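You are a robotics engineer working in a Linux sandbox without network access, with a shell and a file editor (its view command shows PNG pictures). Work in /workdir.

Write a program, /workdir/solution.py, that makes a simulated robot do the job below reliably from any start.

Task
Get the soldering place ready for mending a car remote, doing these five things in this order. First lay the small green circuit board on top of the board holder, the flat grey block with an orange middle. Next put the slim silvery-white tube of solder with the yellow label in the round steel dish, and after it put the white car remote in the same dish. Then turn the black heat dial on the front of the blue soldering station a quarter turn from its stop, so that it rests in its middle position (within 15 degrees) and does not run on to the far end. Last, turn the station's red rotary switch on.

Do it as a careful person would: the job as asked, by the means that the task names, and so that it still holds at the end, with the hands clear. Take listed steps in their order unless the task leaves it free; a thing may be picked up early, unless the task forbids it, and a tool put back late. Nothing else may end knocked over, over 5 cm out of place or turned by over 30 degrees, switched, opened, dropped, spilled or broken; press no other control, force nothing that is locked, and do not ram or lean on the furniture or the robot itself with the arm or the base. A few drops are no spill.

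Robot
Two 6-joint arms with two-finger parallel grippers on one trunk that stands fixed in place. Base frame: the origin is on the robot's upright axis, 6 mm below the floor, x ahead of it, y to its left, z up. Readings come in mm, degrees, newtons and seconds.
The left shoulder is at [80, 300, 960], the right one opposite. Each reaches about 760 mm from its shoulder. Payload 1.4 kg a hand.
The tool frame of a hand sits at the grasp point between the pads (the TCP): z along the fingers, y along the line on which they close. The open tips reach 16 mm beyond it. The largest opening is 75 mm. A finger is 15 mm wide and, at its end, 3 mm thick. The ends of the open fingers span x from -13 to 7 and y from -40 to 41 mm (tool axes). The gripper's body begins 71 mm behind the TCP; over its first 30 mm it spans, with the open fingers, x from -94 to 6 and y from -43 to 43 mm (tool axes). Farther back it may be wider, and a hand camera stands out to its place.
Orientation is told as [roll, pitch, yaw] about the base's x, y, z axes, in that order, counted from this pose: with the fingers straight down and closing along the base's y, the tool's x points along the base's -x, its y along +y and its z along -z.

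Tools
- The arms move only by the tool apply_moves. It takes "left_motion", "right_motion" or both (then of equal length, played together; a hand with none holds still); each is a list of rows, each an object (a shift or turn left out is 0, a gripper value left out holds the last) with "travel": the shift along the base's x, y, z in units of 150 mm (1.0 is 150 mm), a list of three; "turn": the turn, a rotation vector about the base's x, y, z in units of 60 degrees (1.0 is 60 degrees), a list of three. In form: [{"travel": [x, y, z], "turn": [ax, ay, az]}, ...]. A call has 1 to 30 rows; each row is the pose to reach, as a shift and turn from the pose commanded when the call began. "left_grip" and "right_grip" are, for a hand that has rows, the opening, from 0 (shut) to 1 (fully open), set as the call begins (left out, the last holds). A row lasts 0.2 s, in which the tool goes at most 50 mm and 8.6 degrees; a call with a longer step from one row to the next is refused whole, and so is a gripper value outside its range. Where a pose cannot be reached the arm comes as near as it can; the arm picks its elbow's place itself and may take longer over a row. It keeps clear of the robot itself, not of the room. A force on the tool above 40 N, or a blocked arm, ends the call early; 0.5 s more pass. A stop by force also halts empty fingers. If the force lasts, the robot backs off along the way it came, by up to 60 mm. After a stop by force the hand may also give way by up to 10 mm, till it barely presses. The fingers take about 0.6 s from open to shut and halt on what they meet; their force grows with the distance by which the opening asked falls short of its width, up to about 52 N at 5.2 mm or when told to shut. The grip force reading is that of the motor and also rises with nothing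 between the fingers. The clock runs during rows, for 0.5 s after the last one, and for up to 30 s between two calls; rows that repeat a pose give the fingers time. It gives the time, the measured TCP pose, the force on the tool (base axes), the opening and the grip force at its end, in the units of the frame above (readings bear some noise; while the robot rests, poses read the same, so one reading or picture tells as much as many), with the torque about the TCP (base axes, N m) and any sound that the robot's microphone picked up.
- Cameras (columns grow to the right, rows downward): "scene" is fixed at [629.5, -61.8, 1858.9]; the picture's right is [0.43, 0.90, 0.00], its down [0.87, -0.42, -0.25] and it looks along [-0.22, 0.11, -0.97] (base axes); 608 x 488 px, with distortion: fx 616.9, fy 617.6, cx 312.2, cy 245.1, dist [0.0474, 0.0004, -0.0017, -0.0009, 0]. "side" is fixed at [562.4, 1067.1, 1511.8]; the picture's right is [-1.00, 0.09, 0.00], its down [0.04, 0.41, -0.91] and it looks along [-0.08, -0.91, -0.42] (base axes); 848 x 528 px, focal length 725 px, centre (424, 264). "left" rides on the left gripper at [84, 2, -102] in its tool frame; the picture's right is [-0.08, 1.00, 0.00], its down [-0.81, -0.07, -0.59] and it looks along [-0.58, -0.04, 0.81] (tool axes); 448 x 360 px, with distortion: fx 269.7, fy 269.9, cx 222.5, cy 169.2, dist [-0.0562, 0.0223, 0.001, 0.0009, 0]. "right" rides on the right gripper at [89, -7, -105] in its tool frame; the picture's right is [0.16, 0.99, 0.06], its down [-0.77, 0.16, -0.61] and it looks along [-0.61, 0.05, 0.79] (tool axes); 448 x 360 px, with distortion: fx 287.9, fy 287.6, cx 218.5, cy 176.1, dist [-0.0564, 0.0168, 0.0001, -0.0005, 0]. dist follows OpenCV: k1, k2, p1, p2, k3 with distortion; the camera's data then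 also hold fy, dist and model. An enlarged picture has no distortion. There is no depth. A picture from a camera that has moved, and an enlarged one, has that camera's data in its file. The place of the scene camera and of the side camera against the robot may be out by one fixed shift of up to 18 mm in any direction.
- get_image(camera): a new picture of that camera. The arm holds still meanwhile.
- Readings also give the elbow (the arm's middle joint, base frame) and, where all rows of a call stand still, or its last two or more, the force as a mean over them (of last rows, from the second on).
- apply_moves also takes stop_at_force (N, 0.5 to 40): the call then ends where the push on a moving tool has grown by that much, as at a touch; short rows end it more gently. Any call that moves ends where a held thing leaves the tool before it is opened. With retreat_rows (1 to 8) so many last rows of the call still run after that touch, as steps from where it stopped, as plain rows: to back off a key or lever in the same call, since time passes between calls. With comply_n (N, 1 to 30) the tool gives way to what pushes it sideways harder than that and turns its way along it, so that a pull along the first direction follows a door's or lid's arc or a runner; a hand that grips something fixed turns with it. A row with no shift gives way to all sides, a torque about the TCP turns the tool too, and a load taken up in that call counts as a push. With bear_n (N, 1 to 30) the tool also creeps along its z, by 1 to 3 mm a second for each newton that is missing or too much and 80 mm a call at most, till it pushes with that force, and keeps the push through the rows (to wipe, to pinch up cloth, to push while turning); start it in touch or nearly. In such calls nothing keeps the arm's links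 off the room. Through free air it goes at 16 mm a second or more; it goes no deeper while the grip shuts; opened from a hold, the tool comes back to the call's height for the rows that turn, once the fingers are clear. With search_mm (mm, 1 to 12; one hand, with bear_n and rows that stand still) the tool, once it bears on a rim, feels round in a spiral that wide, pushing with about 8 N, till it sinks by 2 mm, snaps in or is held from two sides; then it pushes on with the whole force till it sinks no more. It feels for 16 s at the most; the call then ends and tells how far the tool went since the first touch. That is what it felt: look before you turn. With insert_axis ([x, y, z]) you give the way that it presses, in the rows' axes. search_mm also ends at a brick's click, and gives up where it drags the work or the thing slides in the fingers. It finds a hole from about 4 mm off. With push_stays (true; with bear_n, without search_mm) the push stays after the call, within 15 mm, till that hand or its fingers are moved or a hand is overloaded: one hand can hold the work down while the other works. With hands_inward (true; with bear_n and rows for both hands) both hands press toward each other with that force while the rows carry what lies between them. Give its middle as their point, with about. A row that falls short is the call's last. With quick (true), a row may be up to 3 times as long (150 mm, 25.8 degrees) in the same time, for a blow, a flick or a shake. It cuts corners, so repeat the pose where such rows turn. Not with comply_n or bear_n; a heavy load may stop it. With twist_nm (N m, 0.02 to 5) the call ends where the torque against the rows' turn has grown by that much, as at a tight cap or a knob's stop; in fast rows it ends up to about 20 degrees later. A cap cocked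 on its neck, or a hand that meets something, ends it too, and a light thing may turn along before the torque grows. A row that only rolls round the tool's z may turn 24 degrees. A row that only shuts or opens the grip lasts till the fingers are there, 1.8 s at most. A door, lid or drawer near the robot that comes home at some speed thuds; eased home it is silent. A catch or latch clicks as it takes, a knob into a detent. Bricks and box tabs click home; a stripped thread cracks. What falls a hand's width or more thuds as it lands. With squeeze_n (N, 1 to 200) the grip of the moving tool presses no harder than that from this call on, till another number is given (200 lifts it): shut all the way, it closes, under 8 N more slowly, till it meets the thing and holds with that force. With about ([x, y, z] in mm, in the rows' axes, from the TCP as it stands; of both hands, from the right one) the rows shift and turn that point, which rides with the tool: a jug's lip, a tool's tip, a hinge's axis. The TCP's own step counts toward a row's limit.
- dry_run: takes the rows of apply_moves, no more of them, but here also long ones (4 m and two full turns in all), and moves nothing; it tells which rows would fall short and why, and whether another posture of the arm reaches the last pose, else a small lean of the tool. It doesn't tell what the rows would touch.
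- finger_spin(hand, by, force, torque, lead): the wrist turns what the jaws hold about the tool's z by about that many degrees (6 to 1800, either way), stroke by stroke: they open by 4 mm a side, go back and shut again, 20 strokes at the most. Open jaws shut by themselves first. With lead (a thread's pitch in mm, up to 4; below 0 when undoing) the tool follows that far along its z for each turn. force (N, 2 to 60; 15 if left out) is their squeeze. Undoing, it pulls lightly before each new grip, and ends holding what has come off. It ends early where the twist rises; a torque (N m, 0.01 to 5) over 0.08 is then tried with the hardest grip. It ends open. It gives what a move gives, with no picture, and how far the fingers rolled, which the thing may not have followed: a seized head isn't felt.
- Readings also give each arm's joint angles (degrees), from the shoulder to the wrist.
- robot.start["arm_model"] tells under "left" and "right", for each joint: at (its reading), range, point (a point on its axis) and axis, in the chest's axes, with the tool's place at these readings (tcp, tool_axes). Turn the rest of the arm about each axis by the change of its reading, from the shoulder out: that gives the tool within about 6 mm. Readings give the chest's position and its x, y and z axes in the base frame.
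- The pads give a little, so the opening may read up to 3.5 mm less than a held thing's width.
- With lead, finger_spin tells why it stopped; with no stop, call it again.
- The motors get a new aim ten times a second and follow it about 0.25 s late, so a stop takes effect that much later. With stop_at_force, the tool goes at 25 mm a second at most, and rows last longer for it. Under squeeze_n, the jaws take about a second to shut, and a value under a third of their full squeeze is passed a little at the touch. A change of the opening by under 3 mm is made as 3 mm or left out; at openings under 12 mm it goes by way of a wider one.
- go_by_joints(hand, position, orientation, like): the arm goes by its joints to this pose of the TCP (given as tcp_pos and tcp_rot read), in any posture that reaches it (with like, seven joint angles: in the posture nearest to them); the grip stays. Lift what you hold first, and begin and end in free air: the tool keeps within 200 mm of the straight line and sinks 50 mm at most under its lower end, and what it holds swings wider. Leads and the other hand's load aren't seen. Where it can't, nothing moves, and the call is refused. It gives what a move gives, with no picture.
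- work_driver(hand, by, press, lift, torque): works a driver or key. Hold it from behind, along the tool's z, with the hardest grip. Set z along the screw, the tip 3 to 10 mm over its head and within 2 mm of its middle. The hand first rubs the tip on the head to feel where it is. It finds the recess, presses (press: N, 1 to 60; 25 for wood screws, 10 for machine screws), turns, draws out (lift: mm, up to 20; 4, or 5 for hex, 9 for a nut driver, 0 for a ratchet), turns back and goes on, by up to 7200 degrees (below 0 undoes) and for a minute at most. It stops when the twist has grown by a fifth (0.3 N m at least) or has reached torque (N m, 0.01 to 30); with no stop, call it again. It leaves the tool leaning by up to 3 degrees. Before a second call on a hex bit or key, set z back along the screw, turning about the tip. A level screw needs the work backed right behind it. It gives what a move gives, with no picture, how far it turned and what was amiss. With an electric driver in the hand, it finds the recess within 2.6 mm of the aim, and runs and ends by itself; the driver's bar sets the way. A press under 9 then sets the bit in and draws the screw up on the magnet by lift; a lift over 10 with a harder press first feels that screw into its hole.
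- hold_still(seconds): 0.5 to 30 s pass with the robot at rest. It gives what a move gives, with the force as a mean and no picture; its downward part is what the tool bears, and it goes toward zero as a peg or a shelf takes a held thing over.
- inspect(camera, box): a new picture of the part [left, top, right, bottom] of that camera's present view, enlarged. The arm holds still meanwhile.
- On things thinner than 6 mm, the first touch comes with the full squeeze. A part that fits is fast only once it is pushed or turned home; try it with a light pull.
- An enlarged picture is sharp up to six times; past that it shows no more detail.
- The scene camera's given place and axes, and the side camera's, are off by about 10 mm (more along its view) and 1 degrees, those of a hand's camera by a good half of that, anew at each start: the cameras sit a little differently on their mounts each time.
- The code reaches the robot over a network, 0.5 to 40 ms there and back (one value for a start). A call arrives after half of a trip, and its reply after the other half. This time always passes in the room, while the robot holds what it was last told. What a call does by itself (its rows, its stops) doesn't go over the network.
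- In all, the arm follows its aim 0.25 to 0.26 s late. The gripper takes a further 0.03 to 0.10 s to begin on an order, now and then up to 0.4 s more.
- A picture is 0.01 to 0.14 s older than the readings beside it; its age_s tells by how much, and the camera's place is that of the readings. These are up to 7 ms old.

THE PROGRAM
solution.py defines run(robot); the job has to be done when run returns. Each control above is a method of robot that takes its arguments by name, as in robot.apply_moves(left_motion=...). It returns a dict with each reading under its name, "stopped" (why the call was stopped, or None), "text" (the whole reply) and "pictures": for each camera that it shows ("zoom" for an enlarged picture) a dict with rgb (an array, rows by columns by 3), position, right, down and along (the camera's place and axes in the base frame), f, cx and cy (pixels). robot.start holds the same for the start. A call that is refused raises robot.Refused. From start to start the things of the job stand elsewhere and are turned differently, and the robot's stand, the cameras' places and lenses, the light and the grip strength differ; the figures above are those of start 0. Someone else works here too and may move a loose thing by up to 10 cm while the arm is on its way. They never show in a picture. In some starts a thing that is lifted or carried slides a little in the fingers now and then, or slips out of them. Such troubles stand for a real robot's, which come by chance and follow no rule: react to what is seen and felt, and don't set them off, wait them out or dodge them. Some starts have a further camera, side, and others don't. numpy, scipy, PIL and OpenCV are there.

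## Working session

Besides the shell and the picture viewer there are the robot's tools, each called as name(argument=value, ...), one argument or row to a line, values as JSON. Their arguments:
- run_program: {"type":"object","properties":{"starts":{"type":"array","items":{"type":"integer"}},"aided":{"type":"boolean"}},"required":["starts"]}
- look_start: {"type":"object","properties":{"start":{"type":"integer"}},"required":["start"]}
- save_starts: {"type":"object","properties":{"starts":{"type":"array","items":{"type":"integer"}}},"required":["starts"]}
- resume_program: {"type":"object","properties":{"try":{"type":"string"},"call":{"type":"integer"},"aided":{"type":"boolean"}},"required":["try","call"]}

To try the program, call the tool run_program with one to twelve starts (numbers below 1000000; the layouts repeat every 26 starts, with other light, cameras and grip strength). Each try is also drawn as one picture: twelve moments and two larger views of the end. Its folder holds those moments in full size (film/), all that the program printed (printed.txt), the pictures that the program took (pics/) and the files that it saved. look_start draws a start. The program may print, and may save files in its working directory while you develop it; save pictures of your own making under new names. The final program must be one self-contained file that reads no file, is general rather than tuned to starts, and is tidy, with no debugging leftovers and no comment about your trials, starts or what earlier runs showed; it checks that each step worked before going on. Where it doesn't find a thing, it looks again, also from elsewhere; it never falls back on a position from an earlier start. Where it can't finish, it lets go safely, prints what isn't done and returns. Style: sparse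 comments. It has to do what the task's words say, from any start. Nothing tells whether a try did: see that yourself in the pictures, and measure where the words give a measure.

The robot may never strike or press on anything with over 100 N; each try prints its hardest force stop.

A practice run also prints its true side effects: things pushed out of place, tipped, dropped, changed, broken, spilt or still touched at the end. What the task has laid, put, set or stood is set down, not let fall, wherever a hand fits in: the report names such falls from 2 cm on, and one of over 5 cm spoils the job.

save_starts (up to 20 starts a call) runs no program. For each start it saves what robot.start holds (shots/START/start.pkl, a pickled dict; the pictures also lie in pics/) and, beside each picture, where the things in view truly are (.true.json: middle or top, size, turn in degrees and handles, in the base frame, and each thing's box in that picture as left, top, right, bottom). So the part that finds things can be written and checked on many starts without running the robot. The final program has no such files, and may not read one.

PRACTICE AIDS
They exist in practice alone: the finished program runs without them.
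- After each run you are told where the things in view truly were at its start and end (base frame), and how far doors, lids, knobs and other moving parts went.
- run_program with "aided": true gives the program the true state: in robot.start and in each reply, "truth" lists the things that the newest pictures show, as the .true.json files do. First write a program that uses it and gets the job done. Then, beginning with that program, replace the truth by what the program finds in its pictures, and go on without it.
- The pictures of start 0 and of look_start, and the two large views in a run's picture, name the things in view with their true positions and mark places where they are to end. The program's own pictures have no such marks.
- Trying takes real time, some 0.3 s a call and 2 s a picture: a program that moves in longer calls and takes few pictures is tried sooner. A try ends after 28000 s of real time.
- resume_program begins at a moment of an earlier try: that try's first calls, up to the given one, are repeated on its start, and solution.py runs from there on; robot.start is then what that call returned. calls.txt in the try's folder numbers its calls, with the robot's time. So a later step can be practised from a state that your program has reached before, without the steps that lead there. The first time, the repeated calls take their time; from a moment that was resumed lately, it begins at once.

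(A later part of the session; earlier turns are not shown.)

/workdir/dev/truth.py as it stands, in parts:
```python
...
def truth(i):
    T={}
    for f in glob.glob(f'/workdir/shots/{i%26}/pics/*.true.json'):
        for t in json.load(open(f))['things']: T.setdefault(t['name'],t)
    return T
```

```bash
cd /workdir && cat src/c_vision.py dev/v7.py dev/replay.py dev/truth.py dev/base.py dev/sheet.py
```

```text
# ---------------------------------------------------------------- finding things

def ramp(*values):
    """Soft 'and' of conditions, each given as a signed margin: from -1 (no) to 1 (yes)."""
    return np.clip(np.minimum.reduce(values), -1, 1)


def is_green(tone):
    return ramp((-tone[..., 1] - 0.18) / 0.12, (tone[..., 2] - 0.05) / 0.08)


def is_orange(tone):
    return ramp((tone[..., 1] - 0.3) / 0.08, (tone[..., 2] - 0.27) / 0.1)


def is_red(tone):
    return ramp((tone[..., 1] - 0.5) / 0.15, (tone[..., 1] - tone[..., 2] - 0.45) / 0.15)


def is_blue(tone):
    return ramp((-tone[..., 1] - tone[..., 2] - 0.25) / 0.1, (-tone[..., 2] - 0.03) / 0.05)


def is_grey(tone):
    return ramp((0.21 - np.abs(tone[..., 1] + tone[..., 2])) / 0.07, (0.25 - np.abs(tone[..., 1])) / 0.07)


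def is_white(tone):
    grey = ramp(is_grey(tone), (tone[..., 0] + 0.4) / 0.15)
    return np.where(grey > 0, grey * np.clip(0.35 + 2 * tone[..., 0], 0.35, 1), grey)


def is_bright(tone):
    return ramp(is_grey(tone) + 0.5, (tone[..., 0] - 0.22) / 0.1)


class Evidence:
    """Per-pixel votes for a colour, summed quickly within outlines."""

    def __init__(self, votes):
        self.sums = np.cumsum(np.pad(votes, ((0, 0), (1, 1))), 1)

    def spans(self, pixels, rows):
        start = cv2.convexHull(pixels.astype(np.float32))[:, 0]
        edge = np.roll(start, 1, 0) - start
        share = (rows[:, None] - start[:, 1]) / (edge[:, 1] + 1e-6)
        crossing, hit = start[:, 0] + share * edge[:, 0], (share >= 0) & (share <= 1)
        return np.where(hit, crossing, 1e9).min(1), np.where(hit, crossing, -1e9).max(1)

    def total(self, rows, left, right):
        ends = np.clip(np.array([left, np.maximum(left, right)]) + 0.5, 0, self.sums.shape[1] - 2)
        whole, part = ends.astype(int), ends % 1
        sums = self.sums[rows, whole] * (1 - part) + self.sums[rows, whole + 1] * part
        return float(np.sum(sums[1] - sums[0]))

    def within(self, first, second=None):
        """The votes in the convex hull of some pixels, or in the union of two such hulls."""
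        heights = first[:, 1] if second is None else np.r_[first[:, 1], second[:, 1]]
        rows = np.arange(max(int(heights.min()), 0), min(int(heights.max()) + 1, len(self.sums)))
        one = self.spans(first, rows)
        if second is None:
            return self.total(rows, *one)
        two = self.spans(second, rows)
        both = np.maximum(one[0], two[0]), np.minimum(one[1], two[1])
        return self.total(rows, *one) + self.total(rows, *two) - self.total(rows, *both)


def hull_area(pixels):
    return cv2.contourArea(cv2.convexHull(pixels.astype(np.float32)))


def climb(score, start, steps):
    for scale in (1.0, 0.4):
        options = {"initial_simplex": np.r_[[start], start + scale * np.diag(steps)], "xatol": 0.05, "fatol": np.inf}
        start = minimize(lambda values: -score(values), start, method="Nelder-Mead", options=options).x
    return start


class Thing:
    """A loose thing as an upright rounded box whose coloured part reaches from low to high above its foot."""

    def __init__(self, name, size, corner, low, high, colour, core=None):
        self.name, self.usual_size, self.corner, self.low, self.high = name, np.array(size, float), corner, low, high
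        self.colour, self.core = colour, core or colour
        self.size, self.foot, self.yaw = self.usual_size, None, 0.0

    def outline(self, foot, yaw, size, margin=0.0):
        count = 9 if self.corner > 20 else 4
        arc = heading(np.linspace(0, 90, count) + np.arange(0, 360, 90)[:, None])
        radius = min(self.corner, size.min() / 2)
        ring = (np.sign(arc.mean(1, keepdims=True)) * np.r_[size / 2 - radius, 0] + (radius + margin) * arc).reshape(-1, 3)
        return foot + np.r_[ring + self.low * UP, ring + self.high * UP] @ about("z", yaw).T

    def candidates(self, view, tone, level):
        """Places and headings of patches that have this thing's colour and size."""
        corner = np.r_[GrainMap.CORNER, level + self.high]
        votes, inside = view.plan(self.core(tone).astype(np.float32), corner, GrainMap.SHAPE, 1.0)
        mask = morph(ndimage.binary_fill_holes(morph(inside & (votes > 0), cv2.MORPH_CLOSE, 3)), cv2.MORPH_OPEN, 3)
        for contour in cv2.findContours(mask.astype(np.uint8), cv2.RETR_EXTERNAL, cv2.CHAIN_APPROX_NONE)[0]:
            middle, size, yaw = cv2.minAreaRect(contour[..., ::-1].copy())
            if np.all(np.abs(np.sort(size)[::-1] - self.usual_size) < 6 + 0.17 * self.usual_size):
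                yield np.r_[corner[:2] + middle, level], yaw + 90 * (size[1] > size[0])

    def fit(self, view, tone, foot, yaw, sized, hidden=None):
        """Fits the silhouette near a guess; gives how well it stands out (up to 1), foot, heading and size."""
        votes = self.colour(tone)
        holes, _ = ndimage.label(votes <= 0)
        small = np.bincount(holes.ravel()) < 0.5 * hull_area(view.project(self.outline(foot, yaw, self.size)))
        votes = np.where((holes > 0) & small[holes] & ~morph(wood_mask(tone, WOOD_TINT), cv2.MORPH_OPEN, 4), 1, votes)
        shown = np.ones(votes.shape) if hidden is None else 1.0 - hidden
        evidence, agree, seen = Evidence(votes * shown), Evidence((votes > 0) * shown), Evidence(shown)

        def unpack(values):
            return foot + np.r_[values[:2], 0], yaw + values[2], np.abs(self.size + values[3:]) if sized else self.size

        best = unpack(climb(lambda values: evidence.within(view.project(self.outline(*unpack(values)))),
                            np.zeros(3 + 2 * sized), [3, 3, 4] + [2, 2] * sized))
        inner, outer = view.project(self.outline(*best)), view.project(self.outline(*best, margin=7))
        if seen.within(inner) < 0.4 * hull_area(inner) or np.any(np.abs(best[2] / self.usual_size - 1) > 0.3):
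            return (0.0,) + best
        around = (agree.within(outer) - agree.within(inner)) / (seen.within(outer) - seen.within(inner) + 1)
        return (agree.within(inner) / seen.within(inner) - 0.5 * around,) + best

    def adopt(self, fits):
        """Takes the best of some fits as where the thing is; False if none is good."""
        best = max(fits, key=lambda fit: fit[0], default=(0.0,))
        print('   fit', self.name, *[np.round(v, 2) for v in best])  #DEV
        if best[0] < 0.68:
            return False
        self.foot, self.yaw, self.size = best[1], self.yaw + wrap(best[2] - self.yaw, 180), best[3]
        return True


class Dish(Thing):
    def candidates(self, view, tone, level):
        corner, shape = np.r_[GrainMap.CORNER, level + self.high], tuple(n // 3 for n in GrainMap.SHAPE)
        steel = (is_grey(tone) > 0) * np.clip(2 * tone[..., 0] + 2, 0, 1)
        steel, inside = view.plan(blur(steel, 1.5), corner, shape, 3.0)
        radius = 3 * np.hypot(*np.mgrid[-32:33, -32:33]) - self.usual_size[0] / 2
        middle, ring = radius < -4, (radius > 5) & (radius < 20)
        score = cv2.filter2D(np.where(inside, steel, 0.5), -1, middle / middle.sum() - ring / ring.sum())
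        if score.max() > 0.45:
            yield np.r_[corner[:2] + 3 * np.array(np.unravel_index(score.argmax(), shape)), level], 0.0


def wire_ahead(view, tube):
    """How much clearer a thin line runs out of the tube's front end than out of its back end."""
    logs = np.log(blur(view.rgb, 0.6) + 4)
    along, across = np.meshgrid(np.arange(6, 30.0), np.arange(-5, 5.1, 0.25), indexing="ij")
    strengths = []
    for yaw in (tube.yaw, tube.yaw + 180):
        points = tube.foot + np.dstack([along + tube.size[0] / 2, across, 0 * along + tube.high / 2]) @ about("z", yaw).T
        pixels = view.project(points).astype(np.float32)
        profile = np.median(cv2.remap(logs, pixels, None, cv2.INTER_LINEAR), 0)
        ridge = profile[6:-6] - (profile[:-12] + profile[12:]) / 2
        strengths.append(np.max(np.abs(ridge.mean(1)) + 2 * (ridge[:, 2] - ridge[:, 0])
                                - np.abs(profile[:-12] - profile[12:]).max(1)))
    print('   wire', np.round(strengths, 2))  #DEV
    return strengths[0] - strengths[1]


class Knob:
    """A disc with a fin and a white mark. Axes: x into the panel, y to the left, z up; angles run clockwise."""

    DISC, FRONT = 10.0, 28.0

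    def __init__(self, name, aside, radius, colour):
        self.name, self.middle, self.colour = name, np.array([0.0, aside, 0.0]), colour
        self.radius, self.reach, self.half = radius, 0.92 * radius, 0.25 * radius
        self.angle = 0.0
        ring = about("x", np.arange(0.0, 360, 18))[..., 2]
        self.disc = np.concatenate([(radius - cut) * ring - [out, 0, 0]
                                    for out, cut in ((0, 0), (self.DISC - 1.5, 0), (self.DISC, 2))])
        self.fin = np.array([[-out, y * (self.half - cut), z * (self.reach - cut)] for y in (-1, 1) for z in (-1, 1)
                             for out, cut in ((self.DISC, 0.3), (self.FRONT - 1.3, 0.3), (self.FRONT, 1.3))])
        self.mark = np.array([[-self.FRONT - 0.3, y, z * radius] for y in (-1, 1) for z in (0.3, 0.86)])

    def match(self, view, evidence, origin, yaw, angle):
        """Votes for the knob's body and for its mark, in pixels."""
        frame = about("z", yaw)
        disc_, fin, mark = (view.project(origin + (self.middle + part @ about("x", angle).T) @ frame.T)
                            for part in (self.disc, self.fin, self.mark))
        return evidence[self].within(disc_, fin), evidence["mark"].within(mark), hull_area(mark)


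class Station:
    """The front panel; its origin lies on the dial's axis."""

    KNOB_HEIGHT = 30.0

    def __init__(self):
        self.dial = Knob("heat dial", 0.0, 13.0, is_grey)
        self.switch = Knob("red switch", -58.0, 16.0, is_red)
        self.knobs = [self.dial, self.switch]
        self.origin, self.yaw = None, 0.0

    def point(self, local):
        return self.origin + np.asarray(local, float) @ about("z", self.yaw).T

    def candidates(self, view, tone, level):
        """Red patches beside blue ones, likeliest first."""
        corner = np.r_[GrainMap.CORNER, level + self.KNOB_HEIGHT]
        votes, inside = view.plan(np.dstack([is_red(tone), is_blue(tone)]).astype(np.float32), corner, GrainMap.SHAPE, 1.0)
        score = blur(inside & (votes[..., 0] > 0), 10) * np.minimum(blur(inside & (votes[..., 1] > 0), 30), 0.05) / 0.05
        if score.max() > 0.35:
            yield score.max(), corner + np.r_[np.unravel_index(score.argmax(), score.shape), 0]

    def evidence(self, view, hidden=None):
        tone = tones(view.rgb)
        warmth = tone[..., 1] + tone[..., 2]
        panel = np.median(tone[warmth < np.percentile(warmth, 3) + 0.25], 0)
        shown = 1.0 if hidden is None else 1.0 - hidden
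        red = is_red(tone)
        white = ramp((tone[..., 0] - panel[0] - 0.45) / 0.2, (0.6 - tone[..., 1]) / 0.15)
        black = ramp((warmth - panel[1] - panel[2] - 0.3) / 0.1, (warmth + 0.4) / 0.1, (0.3 - warmth) / 0.1,
                     (panel[0] + 0.1 - tone[..., 0]) / 0.3)
        return {self.dial: Evidence(black * shown), self.switch: Evidence(red * shown), "mark": Evidence(white * shown)}

    def score(self, sights, origin, yaw):
        return sum(np.dot(knob.match(view, evidence, origin, yaw, angle), [1, 4, 0])
                   for view, evidence, angles in sights for knob, angle in zip(self.knobs, angles))

    def sight(self, view, hidden=None):
        return view, self.evidence(view, hidden), [knob.angle for knob in self.knobs]

    def place_by_switch(self, sight, switch):
        """First fit from one view, with the knobs taken to be at their usual height."""
        def unpack(values):
            return switch + np.r_[values[:2], 0] - about("z", values[2]) @ (self.switch.middle - [12, 0, 0]), values[2]

        def score(values):
            return self.score([sight], *unpack(values))

        start = max(itertools.product([-5, 0, 5], [-5, 0, 5], range(-45, 46, 5)), key=score)
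        self.origin, self.yaw = unpack(climb(score, np.array(start, float), [2, 2, 2]))

    def refine(self, sights):
        def score(values):
            return self.score(sights, self.origin + values[:3], self.yaw + values[3])

        start = max(map(np.array, itertools.product([-3.0, 0, 3], [-3, 0, 3], [-6, -3, 0, 3, 6], [0])), key=score)
        best = climb(score, start, [1.5] * 4)
        print('   station moved by', best.round(1))  #DEV
        self.origin, self.yaw = self.origin + best[:3], self.yaw + best[3]


def make_things():  #DEV
    return [Thing("circuit board", (44, 26), 5, 0, 1.8, is_green), Thing("board holder", (58, 40), 1, 18, 22, is_orange),  #DEV
            Thing("solder tube", (80, 16), 3, 1, 15, is_white, is_bright), Thing("car remote", (65, 34), 12, 2, 12, is_white, is_bright),  #DEV
            Dish("steel dish", (148, 148), 90, 44, 44, is_grey)]  #DEV
from replay import *
import json,sys
from truth import truth
N=['remote circuit board','board holder','solder dispenser','car remote','steel parts dish']
for i in map(int,sys.argv[1:]):
    s=pickle.load(open(f'../shots/{i}/start.pkl','rb'));v=View(s['pictures']['scene']);T=truth(i);z=T['board holder']['foot_top_z'][0]
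    mp=GrainMap([v],z);tone=mp.colours(v);o=f'{i} ';E=[]
    for th,n in zip(make_things(),N):
        fits=[th.fit(v,tone,*c,True) for c in th.candidates(v,tone,z)]
        fits.sort(key=lambda f:-f[0]);c=np.array(T[n]['centre'])-(17.5*heading(T[n]['yaw']) if 'disp' in n else 0)
        if not fits: o+='| NONE ';continue
        f=fits[0];e=(f[1]-c)[:2];E.append(e)
        o+=f"| {f[0]:.2f}{'*' if len(fits)>1 and fits[1][0]>.5 else ''} {np.linalg.norm(e-E[0]):.0f} {'' if 'dish' in n else int(wrap(f[2]-T[n]['yaw'],180))} {f[3][0]:.0f}x{f[3][1]:.0f} "
    st=Station();c=list(st.candidates(v,tone,z))
    if c:
        st.place_by_switch(st.sight(v),c[0][1]);d=T['soldering heat dial'];o+=f"| {c[0][0]:.2f} {((st.origin-d['pivot'])[:2]-np.mean(E,0)).round()} {st.yaw-bearing(d['axis']):.0f}"
    print(o)
import pickle,numpy as np,io,contextlib
from sol import *
np.set_printoptions(suppress=True,linewidth=200,precision=2)
class Replay:
    Refused=KeyError
    def __init__(s,run):
        s.log=pickle.load(open(f'/workdir/runs/{run}/log.pkl','rb'));s.start=s.log[0][2];s.i=0
    def __getattr__(s,name):
        def call(**kw):
            s.i+=1
            if s.log[s.i][0]!=name: raise RuntimeError(f'replay diverged at {s.i}: {name} vs {s.log[s.i][0]}')
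            return s.log[s.i][2]
        return call
def views(run,scene_fit,fits):
    """every picture of a run with its calibrated camera"""
    r=Replay(run);rig=Rig(r);rig.scene_fit=scene_fit
    for a,f in zip(rig.arms,fits): a.fit=f
    out=[]
    for i,(n,kw,o) in enumerate(r.log):
        if 'left_tcp_pos' in o:
            for a in rig.arms: a.read(o)
        if n in('get_image','inspect'):
            c=kw['camera'];v=View(list(o['pictures'].values())[0])
            if c=='scene': v=v.moved(scene_fit)
            elif c!='side': v=rig.mounted(rig.arms[c=='right'],v)
            v.cam=c;v.i=i;v.zoom=n=='inspect';v.poses=[a.pose() for a in rig.arms];v.gaps=[a.gap for a in rig.arms];v.truth={t['name']:t for t in o.get('truth') or []}
            out.append(v)
    return rig,out
def rect(v,o,ex,ey,x0,x1,y0,y1,s,step=10):
    H=v.lens@v.axes.T@np.c_[ex/s,ey/s,o+x0*ex+y0*ey-v.place]
    im=cv2.warpPerspective(v.rgb,H,(int((x1-x0)*s),int((y1-y0)*s)),flags=cv2.INTER_LINEAR|cv2.WARP_INVERSE_MAP)
    im=np.clip(im*1.7,0,255).astype(np.uint8);g=im.copy()
    for x in range(int(np.ceil(x0/step))*step,x1,step):
        cv2.line(g,(int((x-x0)*s),0),(int((x-x0)*s),9999),(255,255,0) if x else (255,0,0));cv2.putText(im,str(x),(int((x-x0)*s),10),0,.33,(255,255,255))
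    for y in range(int(np.ceil(y0/step))*step,y1,step):
        cv2.line(g,(0,int((y-y0)*s)),(9999,int((y-y0)*s)),(255,255,0) if y else (255,0,0));cv2.putText(im,str(y),(0,int((y-y0)*s)),0,.33,(255,255,255))
    return cv2.addWeighted(im,.75,g,.25,0)
def save(ims,f='/tmp/a.png',cols=None):
    cols=cols or len(ims);rows=[ims[i:i+cols] for i in range(0,len(ims),cols)]
    R=[np.hstack([np.pad(i,((0,max(j.shape[0] for j in r)-i.shape[0]),(0,2),(0,0))) for i in r]) for r in rows]
    cv2.imwrite(f,np.vstack([np.pad(r,((0,2),(0,max(j.shape[1] for j in R)-r.shape[1]),(0,0))) for r in R])[...,::-1])
import json,glob
def truth(i):
    T={}
    for f in glob.glob(f'/workdir/shots/{i%26}/pics/*.true.json'):
        for t in json.load(open(f))['things']: T.setdefault(t['name'],t)
    return T
import numpy as np, cv2, pickle
from scipy.spatial.transform import Rotation as Rot
R0 = np.diag([-1.0, 1.0, -1.0])
def rpy_to_R(rpy): return Rot.from_euler('xyz', rpy, degrees=True).as_matrix() @ R0
def R_to_rpy(R): return Rot.from_matrix(R @ R0).as_euler('xyz', degrees=True)
def rot(axis,deg): return Rot.from_euler(axis,deg,degrees=True).as_matrix()
def hand_R(head,lean,roll=0.0):
    return rot('z',head)@rot('y',-lean)@R0@rot('z',roll)
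def project(p, P):
    P=np.atleast_2d(np.asarray(P,float))-p['position']
    x=P@p['right']/(P@p['along']); y=P@p['down']/(P@p['along'])
    if 'dist' in p:
        k1,k2,p1,p2,k3=p['dist']; r2=x*x+y*y; g=1+k1*r2+k2*r2*r2+k3*r2**3
        x,y=x*g+2*p1*x*y+p2*(r2+2*x*x), y*g+p1*(r2+2*y*y)+2*p2*x*y
    return np.c_[p['f']*x+p['cx'],p.get('fy',p['f'])*y+p['cy']]
L1,L2,L3,L4,OFF,BEND=264.0,252.2,74.0,166.3,44.0,13.76
LO=np.array([-148,-88,2,-88,2,-118.]);HI=np.array([173,118,175,88,178,118.])
def ik(side,p,R):
    s=1 if side=='left' else -1
    p=np.asarray(p,float)
    x,z=R[...,0],R[...,2]
    W=p-OFF*x-L4*z-np.array([60,300*s,960])
    h=np.arctan2(W[...,1],W[...,0]); c,sn=np.cos(h),np.sin(h)
    zr,zn=z[...,0]*c+z[...,1]*sn,-z[...,0]*sn+z[...,1]*c
    a=np.arctan2(zr,z[...,2])
    r=np.hypot(W[...,0],W[...,1])-20-L3*np.sin(a); v=W[...,2]-L3*np.cos(a)
    d=np.hypot(r,v)
    bend=np.arccos(np.clip((d*d-L1*L1-L2*L2)/(2*L1*L2),-1,1))
    q2=np.arctan2(r,v)-np.arctan2(L2*np.sin(bend),L1+L2*np.cos(bend))
    q4=(a-q2-bend+np.pi)%(2*np.pi)-np.pi
    x0=np.stack([np.cos(a)*c,np.cos(a)*sn,-np.sin(a)],-1)
    q6=np.arctan2(np.sum(np.cross(x0,x)*z,-1),np.sum(x0*x,-1))
    q=np.degrees(np.stack([-s*h,q2,bend,q4,s*np.arcsin(np.clip(zn,-1,1)),-s*q6],-1))+[0,0,BEND,-BEND,90,0]
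    return q,L1+L2-d
def fk(side,q):
    s=1 if side=='left' else -1
    R=rot('z',-s*q[0]); p=np.array([60,300*s,960])+R@[20,0,0]
    R=R@rot('y',q[1]); p=p+R@[0,0,L1]
    R=R@rot('y',q[2]-BEND); p=p+R@[0,0,L2]
    R=R@rot('y',q[3]+BEND); p=p+R@[0,0,L3]
    R=R@rot('x',-s*(q[4]-90))@rot('z',-s*q[5])
    return p+R@[OFF,0,L4],R
class A:
    def __init__(s,robot,h):
        s.r=robot;s.h=h;s.take(robot.start);s.log=[];s.cp=s.p.copy();s.cR=s.R.copy()
    def take(s,o):
        h=s.h;s.last=o
        s.p=np.array(o[h+'_tcp_pos']);s.R=rpy_to_R(o[h+'_tcp_rot']);s.q=np.delete(o[h+'_joint angles'],2);s.F=np.array(o[h+'_wrist_force']);s.gap=o[h+'_finger_gap']
    def play(s,poses,grip=None,frm=None,quiet=False,**kw):
        p0,R0_=frm or (s.p,s.R)
        for i in range(0,len(poses),30):
            ch=poses[i:i+30]
            rows=[{'travel':[float(v) for v in (p-p0)/150],'turn':[float(v) for v in Rot.from_matrix(R@R0_.T).as_rotvec(degrees=True)/60]} for p,R in ch]
            k=dict(kw);k[s.h+'_motion']=rows
            if grip is not None: k[s.h+'_grip']=grip
            o=s.r.apply_moves(**k); s.take(o)
            s.cp=s.cp+ch[-1][0]-p0; s.cR=Rot.from_matrix(ch[-1][1]@R0_.T@s.cR).as_matrix()
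            p0,R0_=ch[-1]
        h=s.h
        extra=[l for l in o['text'].split('\n') if not l.startswith(('left_','right_','time','chest')) and 'joints allow' not in l]
        s.log.append((s.cp.copy(),s.cR.copy(),{k:v for k,v in o.items() if k not in('pictures','truth')}))
        if not quiet: print(h[0],'cmd',np.round(s.cp,1),np.round(R_to_rpy(s.cR),1),'->',o[h+'_tcp_pos'],o[h+'_tcp_rot'],'F',o[h+'_wrist_force'],'T',o[h+'_torque'],'gap',o[h+'_finger_gap'],o[h+'_finger_force'],'q',s.q,o['stopped'],'t',o['time'],*extra)
        return o
    def go(s,p,R=None,grip=None,step=40,hold=0,cmd=False,**kw):
        p0,Ra=(s.cp,s.cR) if cmd else (s.p,s.R)
        R=Ra if R is None else R
        d=np.asarray(p,float)-p0; rv=Rot.from_matrix(R@Ra.T).as_rotvec()
        n=int(max(1,np.ceil(np.linalg.norm(d)/step),np.ceil(np.degrees(np.linalg.norm(rv))/8)))
        return s.play([(p0+d*min(1,k/n),Rot.from_rotvec(rv*min(1,k/n)).as_matrix()@Ra) for k in range(1,n+1+hold)],grip,(p0,Ra),**kw)
    def by(s,d,**kw): return s.go(s.cp+np.array(d,float),cmd=True,**kw)
    def goj(s,p,R,grip=None,hold=0,cmd=False,**kw):
        q1,sl=ik(s.h,p,R); q0=ik(s.h,s.cp,s.cR)[0] if cmd else s.q
        for n in range(1,200):
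            P=[fk(s.h,q0+(q1-q0)*k/n) for k in range(n+1)]
            if all(np.linalg.norm(a[0]-b[0])<42 and Rot.from_matrix(a[1]@b[1].T).magnitude()<np.radians(8.2) for a,b in zip(P,P[1:])): break
        return s.play(P[1:]+[P[-1]]*hold,grip,P[0],**kw)
def ok(side,p,R,m=3,sl=4):
    q,s=ik(side,p,R)
    return (s>sl)&np.all((q>LO+m)&(q<HI-m),-1)
def park(a):
    s=1 if a.h=='left' else -1
    if a.p[2]<1000: a.go([a.p[0],a.p[1],1005],cmd=True)
    a.goj([250,500*s,1050],hand_R(45*s,20),cmd=True)
import sys
from PIL import Image, ImageDraw
def sheet(files,out,cols,scale=1.0):
    ims=[Image.open(f).convert('RGB') for f in files]
    w=int(max(i.width for i in ims)*scale);h=int(max(i.height for i in ims)*scale)
    rows=(len(ims)+cols-1)//cols
    S=Image.new('RGB',(w*cols,h*rows))
    for k,(im,f) in enumerate(zip(ims,files)):
        im=im.resize((int(im.width*scale),int(im.height*scale)),Image.LANCZOS)
        ImageDraw.Draw(im).text((3,3),f[-38:],fill=(255,255,0))
        S.paste(im,(k%cols*w,k//cols*h))
    S.save(out)
if __name__=='__main__':
    sheet(sys.argv[4:],sys.argv[1],int(sys.argv[2]),float(sys.argv[3]))
```

```bash
cd /workdir && cat dev/e1.py; ls runs runs/006_start20 | head -50; python3 - <<'E'
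import sys;sys.path.insert(0,'dev')
from truth import truth
import json
T=truth(20)
for k,v in T.items(): print(json.dumps(v)[:420])
E
```

```text
def experiment(robot):
    rig=Rig(robot); rig.calibrate()
    T=robot.truth; L,R=rig.arms
    d=np.array(T['soldering heat dial']['pivot']);s=np.array(T['soldering station switch']['pivot']);m=(d+s)/2
    rig.scene_view(m,70)
    for off,hd,lean,roll in [([-110,0,75],0,35,0),([-80,0,45],0,42,0),([-70,30,40],-30,55,60),([-70,0,50],-20,65,90)]:
        p=m+off;Rm=hand_axes(hd,lean,roll)
        print('reach',L.reaches(p,Rm))
        if not L.reaches(p,Rm): continue
        L.swing(p,Rm)
        rig.placed_view(L); rig.hand_view(L,m,55)
    L.swing(np.array([480,20,rig.bench+110.]),hand_axes(-60,60,-90),gap=0)
    R.swing(np.array([440,-90,rig.bench+110.]),hand_axes(40,50,0))
    rig.hand_view(R); rig.hand_view(R,L.pose()[0],40)
    sd=View(robot.start['pictures']['side'])
    R.park()
    for hd in (0,-90):
        L.swing(np.array([440,200,rig.bench+100.]),hand_axes(hd,0,0),gap=0)
        print(L.pose())
        rig.picture('side',box_around(sd,L.pose()[0]+[0,0,100],140)); rig.picture('side',box_around(sd,L.pose()[0]+[0,0,20],40))
    L.swing(np.array([600,200,rig.bench+200.]),hand_axes(0,90,90),gap=0);print(L.pose())
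    rig.scene_view(L.pose()[0]-[80,0,0],150);rig.scene_view(L.pose()[0]-[20,0,0],50)
    L.swing(np.array([600,100,rig.bench+250.]),hand_axes(0,90,0),gap=0);print(L.pose())
    rig.scene_view(L.pose()[0]-[80,0,0],150);rig.scene_view(L.pose()[0]-[20,0,0],50)
    rng=np.random.default_rng(0);out=[]
    for p0,Rm in [(np.array([480,50,rig.bench+110.]),hand_axes(-20,28,0)),(np.array([720,100,rig.bench+190.]),hand_axes(-20,80,90))]:
        L.swing(p0,Rm);p=p0
        for k in range(40):
            p=np.clip(p+rng.normal(size=3)*rng.choice([1,3,8]),p0-15,p0+15)
            q=L.joints(p,Rm)[0];L.play([q]);out.append((q,inverse(1,*L.reading)[0],L.q,L.force))
    pickle.dump((out,rig.scene_fit,[a.fit for a in rig.arms]),open('steps.pkl','wb'))
    L.park()
runs:
003_start5
004_start4
005_start4
006_start20
006_start5

runs/006_start20:
calls.txt
film
film.png
log.pkl
pics
printed.txt
solution.py
steps.pkl
{"name": "remote circuit board", "centre": [429.0, -81.0, 899.0], "size": [44.0, 26.0, 3.0], "yaw": 115.0, "tilt": 0, "foot_top_z": [898.0, 901.0], "box": [405, 314, 434, 327]}
{"name": "board holder", "centre": [534.0, -244.0, 908.0], "size": [107.0, 87.0, 21.0], "yaw": 37.0, "tilt": 0, "foot_top_z": [898.0, 918.0], "box": [297, 265, 380, 300]}
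{"name": "solder dispenser", "centre": [503.0, -75.0, 906.0], "size": [115.0, 16.0, 16.0], "yaw": 157.0, "tilt": 0, "foot_top_z": [898.0, 914.0], "box": [328, 311, 408, 328]}
{"name": "steel parts dish", "centre": [456.0, 198.0, 919.0], "size": [150.0, 146.0, 42.0], "yaw": -87.0, "tilt": 0, "foot_top_z": [898.0, 940.0], "box": [367, 357, 509, 447]}
{"name": "car remote", "centre": [421.0, 64.0, 905.0], "size": [65.0, 34.0, 14.0], "yaw": -146.0, "tilt": 0, "foot_top_z": [898.0, 911.0], "box": [424, 346, 469, 361]}
{"name": "soldering heat dial", "centre": [705.0, 106.0, 928.0], "handles": [[697.0, 105.0, 928.0]], "moves": "turns", "axis": [1.0, 0.09, 0.0], "pivot": [714.0, 107.0, 928.0], "now": 0.0, "shut_open": [0.0, 180.0], "box": [196, 365, 219, 388]}
{"name": "soldering station switch", "centre": [710.0, 48.0, 928.0], "handles": [[703.0, 47.0, 928.0]], "moves": "turns", "axis": [1.0, 0.09, 0.0], "pivot": [720.0, 49.0, 928.0], "now": 0.0, "shut_open": [0.0, 90.0], "box": [197, 341, 219, 367]}
{"name": "grimy lock cylinder", "centre": [440.0, 424.0, 914.0], "size": [33.0, 33.0, 32.0], "yaw": 36.0, "tilt": 0, "foot_top_z": [898.0, 930.0]}
{"name": "service bench pliers drawer", "centre": [569.0, -329.0, 787.0], "handles": [[402.0, -345.0, 793.0]], "moves": "slides", "axis": [-1.0, -0.09, 0.0], "now": 0.0, "shut_open": [0.0, 320.0]}
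{"name": "service bench drivers drawer", "centre": [500.0, 413.0, 787.0], "handles": [[333.0, 397.0, 793.0]], "moves": "slides", "axis": [-1.0, -0.09, 0.0], "now": 0.0, "shut_open": [0.0, 320.0]}
{"name": "ultrasonic cleaner lid", "centre": [582.0, 599.0, 1052.0], "handles": [[510.0, 592.0, 1070.0]], "moves": "turns", "axis": [-0.09, 1.0, 0.0], "pivot": [687.0, 608.0, 1051.0], "now": -0.0, "shut_open": [0.0, 95.0], "box": [119, 448, 502, 528]}
{"name": "iron rest", "centre": [680.0, -166.0, 927.0], "size": [180.0, 80.0, 58.0], "yaw": -85.0, "tilt": 0, "foot_top_z": [898.0, 956.0], "box": [216, 268, 276, 335]}
{"name": "soldering iron", "centre": [681.0, -181.0, 947.0], "size": [180.0, 18.0, 18.0], "yaw": -85.0, "tilt": 0, "foot_top_z": [938.0, 956.0], "box": [235, 257, 251, 302]}
```

View /workdir/start0/pics/000_scene.png

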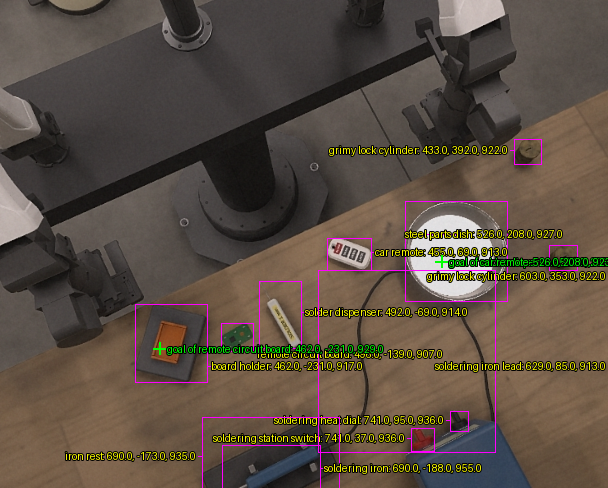

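View /workdir/start0/pics/000_side.png

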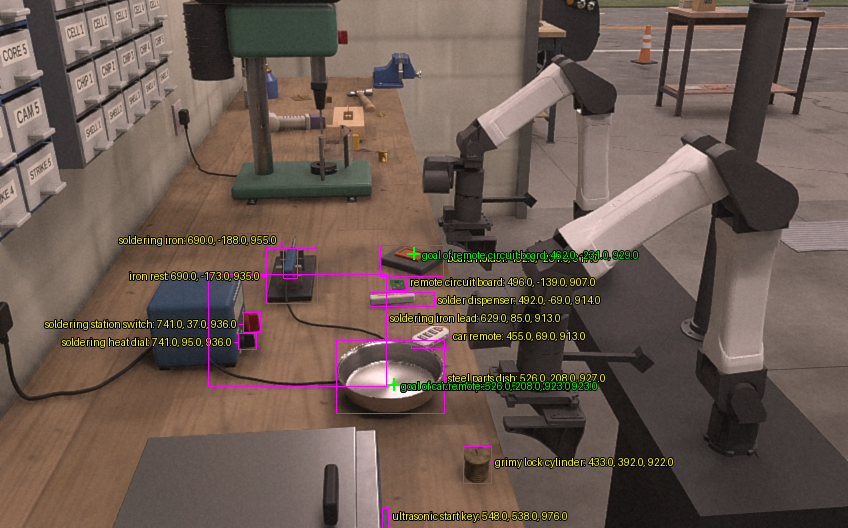

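```bash
cd /workdir && ls runs/006_start20/pics | grep png | tr '\n' ' '; python3 dev/sheet.py /tmp/a.png 3 1 $(ls runs/006_start20/pics/*.png | sed -n '21,29p')
```

```text
000_left.png 000_right.png 000_scene.png 000_side.png 007_zoom.png 008_zoom.png 009_zoom.png 010_zoom.png 012_left.png 015_left.png 018_left.png 020_left.png 023_left.png 025_left.png 030_right.png 033_right.png 036_right.png 038_right.png 041_right.png 043_right.png 047_zoom.png 049_left.png 050_zoom.png 053_left.png 054_zoom.png 058_right.png 059_zoom.png 064_zoom.png 065_zoom.png 068_zoom.png 069_zoom.png 071_zoom.png 072_zoom.png 075_zoom.png 076_zoom.png 
```

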